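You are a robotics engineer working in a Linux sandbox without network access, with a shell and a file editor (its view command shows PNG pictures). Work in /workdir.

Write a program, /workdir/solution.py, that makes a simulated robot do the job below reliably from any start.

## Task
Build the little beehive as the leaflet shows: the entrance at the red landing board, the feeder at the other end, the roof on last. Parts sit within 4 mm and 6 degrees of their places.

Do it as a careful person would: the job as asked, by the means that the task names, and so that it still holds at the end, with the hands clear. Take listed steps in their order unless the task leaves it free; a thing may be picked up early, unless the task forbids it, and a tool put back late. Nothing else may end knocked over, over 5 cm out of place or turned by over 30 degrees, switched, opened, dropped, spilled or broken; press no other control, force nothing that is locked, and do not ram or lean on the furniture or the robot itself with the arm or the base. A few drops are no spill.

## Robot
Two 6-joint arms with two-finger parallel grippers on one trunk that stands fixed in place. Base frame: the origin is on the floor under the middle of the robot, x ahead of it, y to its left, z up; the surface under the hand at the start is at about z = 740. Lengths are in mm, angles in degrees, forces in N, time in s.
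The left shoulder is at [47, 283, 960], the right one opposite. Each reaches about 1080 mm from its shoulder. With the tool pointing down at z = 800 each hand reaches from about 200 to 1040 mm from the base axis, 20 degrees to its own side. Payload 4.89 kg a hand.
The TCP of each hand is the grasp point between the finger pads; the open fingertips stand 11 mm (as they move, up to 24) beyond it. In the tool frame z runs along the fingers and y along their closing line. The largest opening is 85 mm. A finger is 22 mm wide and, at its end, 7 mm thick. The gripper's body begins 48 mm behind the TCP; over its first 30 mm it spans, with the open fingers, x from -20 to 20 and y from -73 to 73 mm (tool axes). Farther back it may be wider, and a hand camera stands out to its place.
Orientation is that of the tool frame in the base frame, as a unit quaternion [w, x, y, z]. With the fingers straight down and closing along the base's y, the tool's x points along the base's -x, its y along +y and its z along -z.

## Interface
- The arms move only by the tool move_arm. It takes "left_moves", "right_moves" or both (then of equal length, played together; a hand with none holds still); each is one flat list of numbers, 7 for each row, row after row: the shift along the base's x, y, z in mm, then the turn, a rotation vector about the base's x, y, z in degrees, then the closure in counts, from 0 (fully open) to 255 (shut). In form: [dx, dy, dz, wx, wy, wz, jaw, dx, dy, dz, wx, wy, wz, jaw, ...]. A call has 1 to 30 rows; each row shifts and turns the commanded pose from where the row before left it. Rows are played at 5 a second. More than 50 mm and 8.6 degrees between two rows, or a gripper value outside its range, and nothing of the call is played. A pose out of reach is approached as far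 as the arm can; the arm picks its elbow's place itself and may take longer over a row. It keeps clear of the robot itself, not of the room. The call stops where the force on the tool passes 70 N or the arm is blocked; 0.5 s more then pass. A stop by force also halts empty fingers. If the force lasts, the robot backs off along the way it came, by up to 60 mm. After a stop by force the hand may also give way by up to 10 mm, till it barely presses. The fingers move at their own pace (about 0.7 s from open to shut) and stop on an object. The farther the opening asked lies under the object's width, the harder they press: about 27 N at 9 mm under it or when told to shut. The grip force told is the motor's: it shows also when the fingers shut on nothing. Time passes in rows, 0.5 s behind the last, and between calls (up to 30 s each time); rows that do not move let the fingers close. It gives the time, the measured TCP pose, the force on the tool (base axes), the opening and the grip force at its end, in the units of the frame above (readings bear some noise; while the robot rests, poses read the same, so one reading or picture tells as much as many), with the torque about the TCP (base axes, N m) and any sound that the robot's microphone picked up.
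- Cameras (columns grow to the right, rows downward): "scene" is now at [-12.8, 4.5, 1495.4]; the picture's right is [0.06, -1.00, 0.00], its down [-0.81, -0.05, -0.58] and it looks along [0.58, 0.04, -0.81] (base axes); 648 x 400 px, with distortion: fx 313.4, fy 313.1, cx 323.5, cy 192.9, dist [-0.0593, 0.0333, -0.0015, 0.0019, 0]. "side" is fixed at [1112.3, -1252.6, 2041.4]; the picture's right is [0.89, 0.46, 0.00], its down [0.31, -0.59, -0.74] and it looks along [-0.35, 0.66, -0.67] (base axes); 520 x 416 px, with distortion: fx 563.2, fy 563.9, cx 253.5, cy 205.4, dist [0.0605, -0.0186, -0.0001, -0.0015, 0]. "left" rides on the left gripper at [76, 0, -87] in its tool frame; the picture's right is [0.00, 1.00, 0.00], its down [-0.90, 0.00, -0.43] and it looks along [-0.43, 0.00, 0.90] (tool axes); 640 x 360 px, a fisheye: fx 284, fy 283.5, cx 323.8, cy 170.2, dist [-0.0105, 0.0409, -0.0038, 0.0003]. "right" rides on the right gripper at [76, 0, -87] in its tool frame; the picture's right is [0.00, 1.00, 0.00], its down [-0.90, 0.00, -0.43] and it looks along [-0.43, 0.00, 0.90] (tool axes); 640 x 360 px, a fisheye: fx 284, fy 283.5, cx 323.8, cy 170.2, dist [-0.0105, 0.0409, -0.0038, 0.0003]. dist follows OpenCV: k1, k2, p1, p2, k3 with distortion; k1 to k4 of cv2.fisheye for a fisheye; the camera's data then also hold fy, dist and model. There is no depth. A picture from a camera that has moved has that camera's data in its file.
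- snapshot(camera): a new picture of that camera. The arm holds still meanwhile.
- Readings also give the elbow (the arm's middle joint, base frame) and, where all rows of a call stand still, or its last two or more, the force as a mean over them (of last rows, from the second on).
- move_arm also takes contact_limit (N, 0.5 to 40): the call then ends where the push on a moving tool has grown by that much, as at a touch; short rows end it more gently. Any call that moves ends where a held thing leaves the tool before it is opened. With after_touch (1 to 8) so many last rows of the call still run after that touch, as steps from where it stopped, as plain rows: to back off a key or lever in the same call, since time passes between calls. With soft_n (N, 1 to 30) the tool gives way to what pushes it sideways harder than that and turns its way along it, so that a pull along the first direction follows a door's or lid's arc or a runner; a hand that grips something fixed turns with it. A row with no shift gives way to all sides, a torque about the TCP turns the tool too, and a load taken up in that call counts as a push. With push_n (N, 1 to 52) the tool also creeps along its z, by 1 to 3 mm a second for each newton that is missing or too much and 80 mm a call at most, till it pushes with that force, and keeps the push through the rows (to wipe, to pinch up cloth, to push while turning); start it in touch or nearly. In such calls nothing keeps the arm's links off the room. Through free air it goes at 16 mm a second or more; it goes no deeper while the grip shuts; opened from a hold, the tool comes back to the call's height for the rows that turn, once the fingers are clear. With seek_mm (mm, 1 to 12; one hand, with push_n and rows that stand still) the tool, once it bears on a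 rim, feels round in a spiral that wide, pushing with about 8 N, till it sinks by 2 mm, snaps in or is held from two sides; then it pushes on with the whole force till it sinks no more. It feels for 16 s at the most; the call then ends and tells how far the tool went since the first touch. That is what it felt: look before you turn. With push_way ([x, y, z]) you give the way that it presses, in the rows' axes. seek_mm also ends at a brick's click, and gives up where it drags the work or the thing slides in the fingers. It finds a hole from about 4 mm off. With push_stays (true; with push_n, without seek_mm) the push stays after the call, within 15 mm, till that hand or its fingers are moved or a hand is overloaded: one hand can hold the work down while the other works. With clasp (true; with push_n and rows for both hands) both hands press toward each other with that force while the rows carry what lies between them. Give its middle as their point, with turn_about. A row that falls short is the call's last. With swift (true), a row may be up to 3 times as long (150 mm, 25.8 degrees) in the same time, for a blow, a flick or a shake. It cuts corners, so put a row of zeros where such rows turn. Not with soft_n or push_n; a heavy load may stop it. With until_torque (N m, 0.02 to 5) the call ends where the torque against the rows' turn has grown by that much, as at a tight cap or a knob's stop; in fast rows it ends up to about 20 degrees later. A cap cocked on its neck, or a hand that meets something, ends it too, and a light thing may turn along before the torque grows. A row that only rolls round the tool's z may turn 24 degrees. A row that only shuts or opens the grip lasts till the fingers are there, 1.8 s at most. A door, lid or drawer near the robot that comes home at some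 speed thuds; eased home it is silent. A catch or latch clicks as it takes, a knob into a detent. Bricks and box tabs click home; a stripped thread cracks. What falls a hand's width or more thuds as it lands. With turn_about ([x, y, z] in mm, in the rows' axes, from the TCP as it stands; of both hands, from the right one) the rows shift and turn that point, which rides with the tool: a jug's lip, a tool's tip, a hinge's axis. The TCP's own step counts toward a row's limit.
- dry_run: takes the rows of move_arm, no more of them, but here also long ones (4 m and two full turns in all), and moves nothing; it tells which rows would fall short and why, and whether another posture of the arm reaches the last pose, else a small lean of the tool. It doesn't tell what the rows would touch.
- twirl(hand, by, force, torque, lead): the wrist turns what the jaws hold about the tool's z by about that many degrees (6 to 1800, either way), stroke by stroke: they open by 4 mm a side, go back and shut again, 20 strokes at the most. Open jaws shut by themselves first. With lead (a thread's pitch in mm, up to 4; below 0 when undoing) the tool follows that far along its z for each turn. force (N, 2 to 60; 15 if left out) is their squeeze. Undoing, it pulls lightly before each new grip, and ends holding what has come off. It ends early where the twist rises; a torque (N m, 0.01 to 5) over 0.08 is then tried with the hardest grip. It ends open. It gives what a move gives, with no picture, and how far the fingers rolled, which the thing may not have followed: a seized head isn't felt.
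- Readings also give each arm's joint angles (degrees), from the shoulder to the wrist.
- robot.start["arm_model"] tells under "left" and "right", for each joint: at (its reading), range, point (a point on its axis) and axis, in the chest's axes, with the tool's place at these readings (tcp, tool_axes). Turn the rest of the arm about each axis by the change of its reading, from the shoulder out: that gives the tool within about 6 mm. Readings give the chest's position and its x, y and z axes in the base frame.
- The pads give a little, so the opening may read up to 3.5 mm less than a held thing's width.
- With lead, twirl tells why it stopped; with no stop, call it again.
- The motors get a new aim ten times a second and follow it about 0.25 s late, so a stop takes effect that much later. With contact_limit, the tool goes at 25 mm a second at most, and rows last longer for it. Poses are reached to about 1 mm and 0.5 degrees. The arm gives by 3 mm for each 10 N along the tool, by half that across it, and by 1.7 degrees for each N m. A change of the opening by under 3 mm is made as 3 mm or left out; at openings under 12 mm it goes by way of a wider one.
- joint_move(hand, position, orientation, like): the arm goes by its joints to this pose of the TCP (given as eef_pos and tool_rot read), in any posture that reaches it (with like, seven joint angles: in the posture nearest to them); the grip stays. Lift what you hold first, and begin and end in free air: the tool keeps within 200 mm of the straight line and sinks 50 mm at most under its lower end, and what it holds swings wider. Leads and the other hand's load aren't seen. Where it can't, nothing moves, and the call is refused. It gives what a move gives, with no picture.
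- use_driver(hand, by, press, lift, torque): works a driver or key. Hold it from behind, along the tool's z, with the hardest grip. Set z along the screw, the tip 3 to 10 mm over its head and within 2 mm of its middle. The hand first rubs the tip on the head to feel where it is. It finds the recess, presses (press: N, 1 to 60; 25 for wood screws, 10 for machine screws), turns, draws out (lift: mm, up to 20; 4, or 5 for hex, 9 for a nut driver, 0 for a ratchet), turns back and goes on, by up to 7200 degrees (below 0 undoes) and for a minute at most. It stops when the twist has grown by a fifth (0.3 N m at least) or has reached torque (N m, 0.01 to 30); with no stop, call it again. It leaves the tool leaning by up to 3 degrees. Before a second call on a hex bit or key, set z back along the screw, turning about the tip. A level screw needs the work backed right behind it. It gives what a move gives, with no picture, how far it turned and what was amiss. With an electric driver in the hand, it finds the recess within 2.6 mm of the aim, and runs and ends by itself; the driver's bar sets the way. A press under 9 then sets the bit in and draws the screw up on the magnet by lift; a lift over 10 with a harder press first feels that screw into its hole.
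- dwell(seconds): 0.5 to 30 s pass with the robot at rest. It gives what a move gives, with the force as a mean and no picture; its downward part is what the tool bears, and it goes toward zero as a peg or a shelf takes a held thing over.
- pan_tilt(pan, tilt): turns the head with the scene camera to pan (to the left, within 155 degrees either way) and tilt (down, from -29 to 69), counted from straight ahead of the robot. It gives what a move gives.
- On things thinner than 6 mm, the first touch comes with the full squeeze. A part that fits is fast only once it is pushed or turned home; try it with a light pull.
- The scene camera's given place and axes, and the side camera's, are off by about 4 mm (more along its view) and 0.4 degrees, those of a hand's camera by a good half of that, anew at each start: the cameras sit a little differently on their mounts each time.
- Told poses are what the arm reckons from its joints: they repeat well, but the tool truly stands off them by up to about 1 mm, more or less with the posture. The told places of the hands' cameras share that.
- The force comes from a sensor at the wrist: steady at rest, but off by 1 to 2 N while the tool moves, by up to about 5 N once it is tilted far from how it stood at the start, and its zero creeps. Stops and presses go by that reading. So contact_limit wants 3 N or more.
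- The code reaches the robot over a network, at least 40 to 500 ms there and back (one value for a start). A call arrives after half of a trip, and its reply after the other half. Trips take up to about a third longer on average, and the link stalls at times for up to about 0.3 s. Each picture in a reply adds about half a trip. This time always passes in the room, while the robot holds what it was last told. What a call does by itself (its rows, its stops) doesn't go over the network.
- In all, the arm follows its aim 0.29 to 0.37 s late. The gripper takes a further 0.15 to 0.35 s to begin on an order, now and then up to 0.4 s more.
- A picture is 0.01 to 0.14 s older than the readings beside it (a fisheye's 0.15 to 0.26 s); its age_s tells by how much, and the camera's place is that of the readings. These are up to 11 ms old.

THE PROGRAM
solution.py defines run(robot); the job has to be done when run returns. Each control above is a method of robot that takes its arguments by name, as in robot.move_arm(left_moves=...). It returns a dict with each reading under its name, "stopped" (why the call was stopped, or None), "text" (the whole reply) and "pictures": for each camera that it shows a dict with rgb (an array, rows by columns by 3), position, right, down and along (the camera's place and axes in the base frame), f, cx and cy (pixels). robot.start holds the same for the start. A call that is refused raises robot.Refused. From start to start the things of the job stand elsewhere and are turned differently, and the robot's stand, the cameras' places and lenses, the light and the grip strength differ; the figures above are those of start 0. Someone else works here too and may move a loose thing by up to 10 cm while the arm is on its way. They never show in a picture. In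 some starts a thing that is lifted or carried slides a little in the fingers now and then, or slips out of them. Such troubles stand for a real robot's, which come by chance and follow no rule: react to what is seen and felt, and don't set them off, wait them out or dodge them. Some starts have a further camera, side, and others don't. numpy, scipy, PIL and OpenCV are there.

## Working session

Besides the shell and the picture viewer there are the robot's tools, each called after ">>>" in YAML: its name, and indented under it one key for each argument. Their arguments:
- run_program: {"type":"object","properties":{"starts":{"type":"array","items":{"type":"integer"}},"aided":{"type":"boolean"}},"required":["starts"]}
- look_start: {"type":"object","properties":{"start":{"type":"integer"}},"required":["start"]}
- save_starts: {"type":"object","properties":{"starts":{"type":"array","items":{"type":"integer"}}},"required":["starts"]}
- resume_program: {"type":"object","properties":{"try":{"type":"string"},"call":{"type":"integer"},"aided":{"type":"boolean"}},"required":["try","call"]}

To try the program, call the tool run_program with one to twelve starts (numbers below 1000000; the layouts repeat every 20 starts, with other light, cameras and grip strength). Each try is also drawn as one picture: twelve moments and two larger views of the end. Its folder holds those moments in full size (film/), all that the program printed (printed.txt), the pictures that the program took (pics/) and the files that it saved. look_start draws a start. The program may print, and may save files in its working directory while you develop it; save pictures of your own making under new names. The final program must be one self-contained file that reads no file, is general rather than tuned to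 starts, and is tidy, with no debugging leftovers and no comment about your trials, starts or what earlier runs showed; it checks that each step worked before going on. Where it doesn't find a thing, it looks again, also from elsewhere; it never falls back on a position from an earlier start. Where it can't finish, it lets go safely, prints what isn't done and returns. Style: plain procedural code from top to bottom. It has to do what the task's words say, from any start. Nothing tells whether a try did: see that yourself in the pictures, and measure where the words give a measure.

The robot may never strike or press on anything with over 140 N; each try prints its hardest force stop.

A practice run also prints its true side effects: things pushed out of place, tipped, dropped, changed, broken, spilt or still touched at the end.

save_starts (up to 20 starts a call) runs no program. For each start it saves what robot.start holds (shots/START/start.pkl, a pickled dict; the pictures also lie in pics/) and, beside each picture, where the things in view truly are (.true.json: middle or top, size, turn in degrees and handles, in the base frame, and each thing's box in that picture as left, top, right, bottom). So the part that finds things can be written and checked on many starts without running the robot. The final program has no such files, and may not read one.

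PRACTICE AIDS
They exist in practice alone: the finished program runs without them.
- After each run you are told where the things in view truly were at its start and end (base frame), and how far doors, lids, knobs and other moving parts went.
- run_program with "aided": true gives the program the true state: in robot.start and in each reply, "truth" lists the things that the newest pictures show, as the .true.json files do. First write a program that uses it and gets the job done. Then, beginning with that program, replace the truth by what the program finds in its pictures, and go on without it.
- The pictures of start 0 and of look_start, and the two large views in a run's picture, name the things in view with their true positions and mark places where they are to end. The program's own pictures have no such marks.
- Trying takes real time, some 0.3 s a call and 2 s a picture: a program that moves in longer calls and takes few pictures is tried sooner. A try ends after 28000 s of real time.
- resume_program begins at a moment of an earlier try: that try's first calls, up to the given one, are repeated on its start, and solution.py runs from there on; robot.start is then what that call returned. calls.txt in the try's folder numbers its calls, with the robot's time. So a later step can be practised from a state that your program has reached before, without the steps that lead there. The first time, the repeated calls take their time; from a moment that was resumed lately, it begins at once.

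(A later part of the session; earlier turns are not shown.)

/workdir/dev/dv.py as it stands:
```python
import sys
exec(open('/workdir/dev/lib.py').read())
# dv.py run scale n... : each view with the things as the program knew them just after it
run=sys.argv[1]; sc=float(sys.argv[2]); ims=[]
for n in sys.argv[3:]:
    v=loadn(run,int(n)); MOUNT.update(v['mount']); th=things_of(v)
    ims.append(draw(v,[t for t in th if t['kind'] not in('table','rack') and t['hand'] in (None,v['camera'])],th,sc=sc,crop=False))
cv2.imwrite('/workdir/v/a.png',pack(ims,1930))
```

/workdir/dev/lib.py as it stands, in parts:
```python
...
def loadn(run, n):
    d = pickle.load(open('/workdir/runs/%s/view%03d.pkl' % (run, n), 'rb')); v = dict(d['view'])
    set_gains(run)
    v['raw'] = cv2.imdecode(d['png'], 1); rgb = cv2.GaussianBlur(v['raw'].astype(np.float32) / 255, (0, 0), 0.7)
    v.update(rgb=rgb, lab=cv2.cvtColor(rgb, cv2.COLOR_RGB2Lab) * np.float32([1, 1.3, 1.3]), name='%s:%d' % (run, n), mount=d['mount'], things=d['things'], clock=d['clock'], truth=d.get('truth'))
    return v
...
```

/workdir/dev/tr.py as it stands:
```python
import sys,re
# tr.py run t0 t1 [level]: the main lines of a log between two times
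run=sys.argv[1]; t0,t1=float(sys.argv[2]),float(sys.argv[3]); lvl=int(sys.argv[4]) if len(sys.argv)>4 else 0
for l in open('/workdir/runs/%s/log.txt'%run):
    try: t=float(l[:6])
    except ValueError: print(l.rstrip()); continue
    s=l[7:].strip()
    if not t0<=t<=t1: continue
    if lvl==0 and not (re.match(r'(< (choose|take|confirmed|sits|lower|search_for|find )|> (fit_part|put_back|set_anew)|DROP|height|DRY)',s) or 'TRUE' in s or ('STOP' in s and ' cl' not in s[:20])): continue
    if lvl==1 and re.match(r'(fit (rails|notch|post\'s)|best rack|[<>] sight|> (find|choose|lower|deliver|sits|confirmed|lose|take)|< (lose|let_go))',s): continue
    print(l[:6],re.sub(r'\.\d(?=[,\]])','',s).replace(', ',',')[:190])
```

View /workdir/v/a.png

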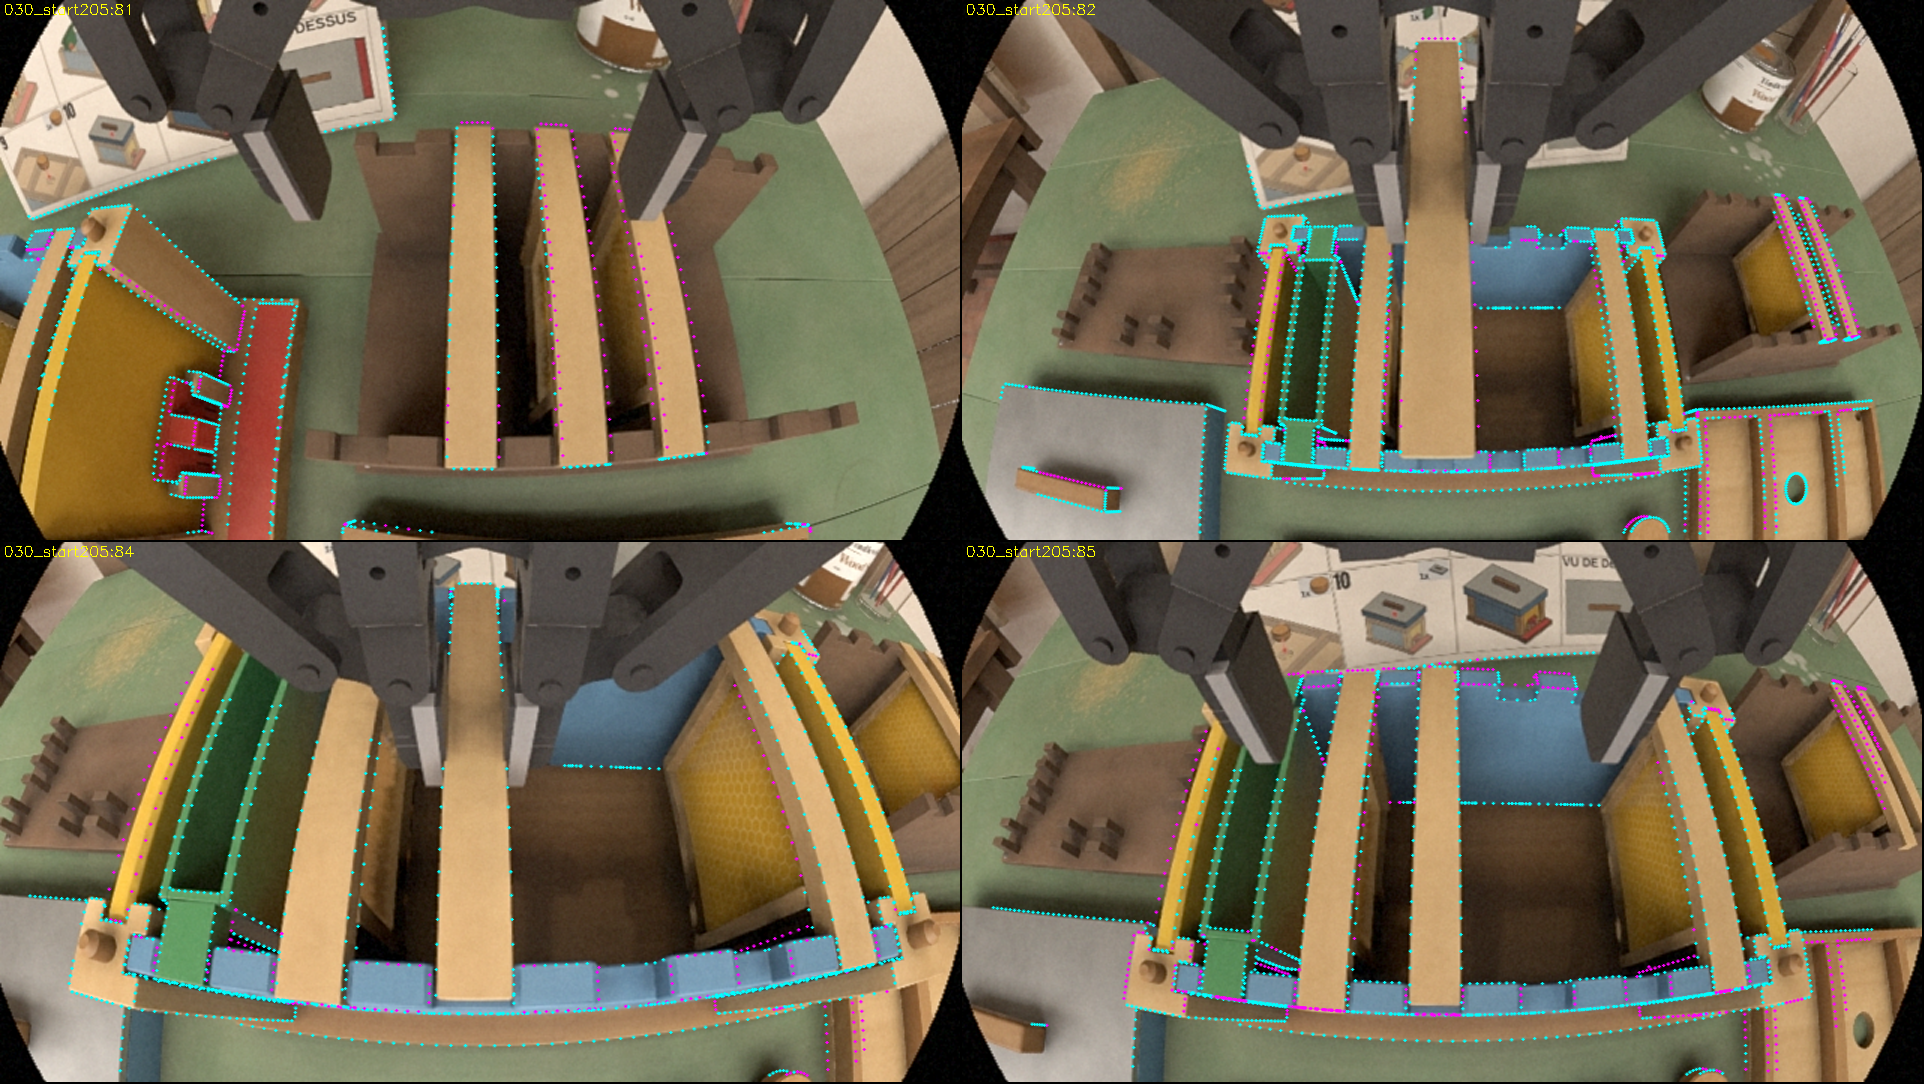

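```bash
cd /workdir && python dev/tr.py 030_start218 1000 4000 | cut -c1-200 | head -70
```

```text
1001.0 < sits True frame[534,-129,781,-0,0,-0]m0.80
1001.0 > fit_part (frame,[-54,0,17,0,0,90])
1001.0 < choose (right,frame[601,-455,752,0,-0,179]m0.60,grip[0,-0,105,180,0,-0],[-54,0,17,0,0,-90])
1019.8 < take True frame[0,0,105,180,0,-0]m0.78
1023.0 . 342 r 22  [576,-277,1019] err [41,-291,0] [-0,0,0] F [0,0,0] [0.07,0.03,0.03] w 0.0 24.0 STOP row 12 (right hand): the held thing left the tool; the commanded pose is now the measured one 
1023.0 LOOK 95 right TRUE comb frame off [25,-69,-159] yaw 90.0 tilt 0
1023.0 < lower False
1038.3 < find (frame[611,-471,739,27,0,-180]m0.63,frame[401,-351,855,151,-12,-80]m0.53,frame[494,-443,799,0,42,92]m0.32)
1095.5 < find (frame[597,-391,749,97,0,0]m0.32)
1095.5 < confirmed False post rack[370,-127,756,-0,-0,-90]m0.40
1152.1 < find ()
1152.1 < confirmed False post rack[370,-127,756,-0,-0,-90]m0.40
1206.5 < find ()
1206.5 < confirmed False post rack[370,-127,756,-0,-0,-90]m0.40
1256.9 < find (frame[595,-401,810,1,1,-0]m0.37,frame[518,-328,841,94,-60,-91]m0.32,frame[645,-363,828,139,88,-39]m0.29)
1313.9 < find (frame[585,-366,770,-4,-0,-0]m0.38)
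1313.9 < confirmed True frame[585,-367,770,-4,-0,0]m0.39
1313.9 < search_for True
1313.9 < choose (right,frame[585,-367,770,-4,-0,0]m0.39,grip[-0,0,105,180,0,180],[-54,0,17,0,0,90])
1400.5 < find (frame[401,-398,852,150,15,-96]m0.51,frame[534,-366,854,118,-88,62]m0.39,frame[588,-398,786,-4,-0,180]m0.37)
1457.7 < find ()
1457.7 < confirmed False post rack[370,-127,756,-0,-0,-90]m0.40
1515.9 < find (frame[547,-363,823,87,87,87]m0.31)
1515.9 < confirmed False post rack[370,-127,756,-0,-0,-90]m0.40
1574.0 < find (frame[545,-362,808,-88,87,-88]m0.29)
1574.0 < confirmed False post rack[370,-127,756,-0,-0,-90]m0.40
1624.3 < find (frame[596,-401,810,-1,-0,-179]m0.40,frame[518,-328,842,94,-60,-91]m0.33,frame[646,-363,829,156,86,-23]m0.28)
1681.1 < find (frame[597,-366,770,-4,0,-0]m0.39)
1681.1 < confirmed True frame[597,-367,770,-4,0,-0]m0.39
1681.1 < search_for True
1681.1 < take False frame[582,-367,770,-3,0,-0]m0.31
1681.1 < choose (right,frame[597,-367,770,-4,0,-0]m0.39,grip[-0,0,105,180,0,180],[-54,0,17,0,0,90])
1753.2 < find (frame[395,-348,839,89,-60,3]m0.42,frame[536,-366,854,144,-88,35]m0.37,frame[631,-397,856,-19,-76,19]m0.36)
1809.9 < find ()
1809.9 < confirmed False post rack[370,-127,756,-0,-0,-90]m0.40
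1867.8 < find (frame[585,-360,783,-2,0,180]m0.29)
1867.8 < confirmed False post rack[370,-127,756,-0,-0,-90]m0.40
1925.8 < find (frame[586,-367,771,5,-0,-179]m0.35)
1925.8 < confirmed True frame[585,-369,771,6,0,-179]m0.35
1925.8 < search_for True
1925.8 < take False frame[597,-367,770,-3,-0,0]m0.18
1925.8 < choose (right,frame[585,-369,771,6,0,-179]m0.35,grip[0,-0,105,180,0,-0],[-54,0,17,0,0,-90])
2011.7 < find (frame[401,-399,852,150,15,-97]m0.49,frame[588,-399,787,-3,-0,180]m0.37,frame[567,-366,810,-0,14,0]m0.29)
2068.9 < find ()
2068.9 < confirmed False post rack[370,-127,756,-0,-0,-90]m0.40
2127.2 < find (frame[594,-361,845,-177,0,-179]m0.32)
2127.2 < confirmed True frame[594,-361,845,-177,0,-179]m0.32
2127.2 < search_for True
2127.2 < take False frame[582,-368,770,4,-0,179]m0.34
2127.2 < choose None
2127.2 < choose None
2127.2 < choose (right,frame[602,-419,753,-0,-0,0]m0.63,grip[-0,0,105,180,0,180],[-54,0,17,0,0,90])
2196.3 < take True frame[-0,0,105,180,0,180]m0.76
2201.4 LOOK 178 right TRUE comb frame off [0,-0,0] yaw -90.3 tilt 0
2209.0 LOOK 179 right TRUE comb frame off [0,-0,-3] yaw -89.9 tilt 0
2215.5 LOOK 180 right TRUE comb frame off [1,-0,0] yaw -90.3 tilt 0
2215.5 height 5.46 lean 0.4
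2218.6 height 5.66 lean 0.4
2218.6 < lower True
2226.0 < sits True frame[535,14,781,-0,0,0]m0.79
2226.0 > fit_part (frame,[-18,0,17,0,0,90])
2226.0 < choose None
2226.0 < choose None
2242.9 < find (frame[601,-387,754,3,-0,-179]m0.70)
2299.8 < find (frame[601,-382,753,0,0,-0]m0.65)
2299.8 < confirmed True frame[601,-382,753,-0,-0,180]m0.65
2299.8 < search_for True
2299.8 < choose None
2299.8 < choose None
2299.8 < choose None
```

```bash
cd /workdir && python dev/tr.py 030_start219 690 1900 | cut -c1-200 | head -70
```

```text
 696.6 < sits True feeder[534,102,779,0,-0,180]m0.74
 696.6 > fit_part (frame,[90,0,17,0,0,90])
 696.6 < choose (right,frame[601,-260,753,0,-0,-0]m0.65,grip[-0,0,105,180,0,180],[90,0,17,0,0,90])
 715.0 < take True frame[-0,0,105,180,0,180]m0.78
 718.2 . 276 r 15  [535,-82,1018] err [1,-3,-0] [-0,0,0] F [0,-0,-0] [0.12,0.09,0] w 0.0 23.0 STOP row 12 (right hand): the held thing left the tool; the commanded pose is now the measured one
 718.2 LOOK 76 right TRUE entrance wall off [-1,-29,-139] yaw -0.1 tilt 0
 718.2 < lower False
 732.5 < find (frame[567,-272,813,6,2,-2]m0.42,frame[561,-247,817,1,7,-6]m0.34,frame[574,-76,829,54,-74,-142]m0.34)
 788.2 < find (frame[583,-313,770,-3,-0,179]m0.43)
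 788.2 < confirmed True frame[583,-312,770,-4,-0,179]m0.43
 788.2 < search_for True
 788.2 < choose (right,frame[583,-312,770,-4,-0,179]m0.43,grip[0,-0,105,180,0,-0],[90,0,17,0,0,-90])
 851.2 < find (frame[407,-328,867,151,9,-96]m0.48,frame[583,-348,809,-2,-0,0]m0.38,frame[580,-316,809,1,0,-179]m0.35)
 907.2 < find ()
 907.2 < confirmed False post rack[369,-77,757,0,-0,-90]m0.46
 959.5 < find (frame[595,-306,861,-171,0,179]m0.28)
 959.5 < confirmed False post rack[369,-77,757,0,-0,-90]m0.46
1013.5 < find (frame[584,-348,770,-4,-0,180]m0.33)
1013.5 < confirmed True frame[584,-347,770,-5,-0,180]m0.33
1013.5 < search_for True
1013.5 < take False frame[582,-312,770,-2,-0,179]m0.23
1013.5 < choose (right,frame[584,-347,770,-5,-0,180]m0.33,grip[0,-0,105,180,0,-0],[90,0,17,0,0,-90])
1082.0 < find (frame[390,-295,842,93,-59,-5]m0.55,frame[580,-314,808,-4,-0,179]m0.41,frame[534,-349,851,-135,-88,-44]m0.37)
1138.0 < find ()
1138.0 < confirmed False post rack[369,-77,757,0,-0,-90]m0.46
1194.8 < find (frame[584,-349,770,-3,-0,179]m0.33)
1194.8 < confirmed True frame[584,-348,770,-5,-0,179]m0.34
1194.8 < search_for True
1194.8 < take False frame[583,-346,770,-4,0,179]m0.18
1194.8 < choose (right,frame[584,-348,770,-5,-0,179]m0.34,grip[0,-0,105,180,0,-0],[90,0,17,0,0,-90])
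1266.4 < find (frame[406,-347,867,150,16,-100]m0.50,frame[584,-314,809,-4,0,179]m0.39,frame[580,-351,809,1,-0,-180]m0.35)
1322.3 < find ()
1322.3 < confirmed False post rack[369,-77,757,0,-0,-90]m0.46
1379.2 < find (frame[657,-356,811,131,88,-48]m0.29)
1379.2 < confirmed False post rack[369,-77,757,0,-0,-90]m0.46
1436.2 < find (frame[553,-349,823,83,88,83]m0.26)
1436.2 < confirmed False post rack[369,-77,757,0,-0,-90]m0.46
1485.4 < find (frame[612,-346,804,-4,9,179]m0.35,frame[611,-384,832,-0,-68,-1]m0.34,frame[549,-368,863,-2,-18,-179]m0.28)
1541.0 < find (frame[594,-318,769,-4,-0,-0]m0.36)
1541.0 < confirmed True frame[594,-319,769,-5,-0,-0]m0.36
1541.0 < search_for True
1541.0 < take False frame[583,-348,770,-3,0,179]m0.21
1541.0 < choose (right,frame[594,-319,769,-5,-0,-0]m0.36,grip[-0,0,105,180,0,180],[90,0,17,0,0,90])
1612.4 < find (frame[395,-290,837,89,-59,0]m0.52,frame[473,-262,788,98,3,-140]m0.42,frame[608,-351,808,-3,0,0]m0.39)
1668.4 < find ()
1668.4 < confirmed False post rack[369,-77,757,0,-0,-90]m0.46
1725.9 < find (frame[473,-258,770,89,-0,-138]m0.48)
1725.9 < confirmed True frame[473,-258,770,88,-0,-138]m0.48
1725.9 < search_for True
1725.9 < take False frame[594,-319,769,-4,-0,-0]m0.19
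1725.9 < choose None
1725.9 < choose (right,frame[473,-258,770,88,-0,-138]m0.48,grip[47,27,44,90,-90,0],[0,0,0,0,0,0])
1802.2 < take True frame[-44,47,27,-90,0,-90]m0.48
1871.3 LOOK 163 left TRUE comb frame off [0,-0,-0] yaw -90.3 tilt 1
1878.5 LOOK 164 left TRUE comb frame off [0,-1,-0] yaw -90.4 tilt 1
1885.0 LOOK 165 left TRUE comb frame off [-0,-0,-0] yaw -89.8 tilt 0
1885.0 height 5.20 lean 0.3
1887.7 height 5.19 lean 0.2
1887.7 < lower True
1894.8 < sits True frame[535,-79,782,0,-0,-179]m0.82
1894.8 > fit_part (frame,[-54,0,17,0,0,90])
```

```bash
cd /workdir && python - <<'E'
exec(open('/workdir/dev/lib.py').read())
for run,ns in (('030_start218',(95,96,100,110,150,178)),('030_start219',(76,77,80))):
  for n in ns:
    v=loadn(run,n); print(run,n,v['clock'] if 'clock' in v else '',[(np.round(t['centre']).tolist(),t['yaw'],t['tilt']) for t in v['truth'] if 'frame' in t['name']])
E
python dev/dv.py 030_start218 1.0 95 96 97 98 99 100; cp v/a.png v/b.png;  python dev/dv.py 030_start219 1.0 76 77 78 79 80 81; python - <<'E'
import cv2,numpy as np
a=cv2.imread('/workdir/v/a.png');b=cv2.imread('/workdir/v/b.png'); cv2.imwrite('/workdir/v/a.png',np.vstack([b,a]))
E
```

```text
030_start218 95 1023.0 [([535.0, -130.0, 828.0], -90.0, 0), ([602.0, -347.0, 800.0], -90.0, 0), ([602.0, -383.0, 800.0], -90.0, 0), ([602.0, -419.0, 800.0], -90.0, 0), ([93.0, -344.0, 208.0], -43.0, 57)]
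030_start218 96 1028.4 [([535.0, -130.0, 828.0], -90.0, 0), ([602.0, -347.0, 800.0], -90.0, 0), ([602.0, -383.0, 800.0], -90.0, 0), ([602.0, -419.0, 800.0], -90.0, 0), ([-446.0, -131.0, 8.0], -2.0, 90)]
030_start218 100 1084.4 [([535.0, -130.0, 828.0], -90.0, 0), ([602.0, -347.0, 800.0], -90.0, 0), ([602.0, -383.0, 800.0], -90.0, 0), ([602.0, -419.0, 800.0], -90.0, 0), ([-446.0, -131.0, 8.0], -2.0, 90)]
030_start218 110 1206.5 [([535.0, -130.0, 828.0], -90.0, 0), ([602.0, -347.0, 800.0], -90.0, 0), ([602.0, -383.0, 800.0], -90.0, 0), ([602.0, -419.0, 800.0], -90.0, 0), ([-446.0, -131.0, 8.0], -2.0, 90)]
030_start218 150 1798.7 [([535.0, -130.0, 828.0], -90.0, 0), ([602.0, -347.0, 800.0], -90.0, 0), ([602.0, -383.0, 800.0], -90.0, 0), ([602.0, -419.0, 800.0], -90.0, 0), ([-446.0, -131.0, 8.0], -2.0, 90)]
030_start218 178 2201.4 [([535.0, -130.0, 828.0], -90.0, 0), ([602.0, -347.0, 800.0], -90.0, 0), ([602.0, -383.0, 800.0], -90.0, 0), ([536.0, 15.0, 960.0], -90.0, 0), ([-446.0, -131.0, 8.0], -2.0, 90)]
030_start219 76 718.2 [([443.0, -224.0, 771.0], 134.0, 89), ([602.0, -297.0, 800.0], -90.0, 0), ([602.0, -333.0, 800.0], -90.0, 0), ([602.0, -369.0, 800.0], -90.0, 0), ([602.0, -405.0, 800.0], -90.0, 0)]
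030_start219 77 723.2 [([443.0, -224.0, 771.0], 135.0, 89), ([602.0, -297.0, 800.0], -90.0, 0), ([602.0, -333.0, 800.0], -90.0, 0), ([602.0, -369.0, 800.0], -90.0, 0), ([602.0, -405.0, 800.0], -90.0, 0)]
030_start219 80 772.4 [([443.0, -224.0, 771.0], 135.0, 89), ([602.0, -297.0, 800.0], -90.0, 0), ([602.0, -333.0, 800.0], -90.0, 0), ([602.0, -369.0, 800.0], -90.0, 0), ([602.0, -405.0, 800.0], -90.0, 0)]
```

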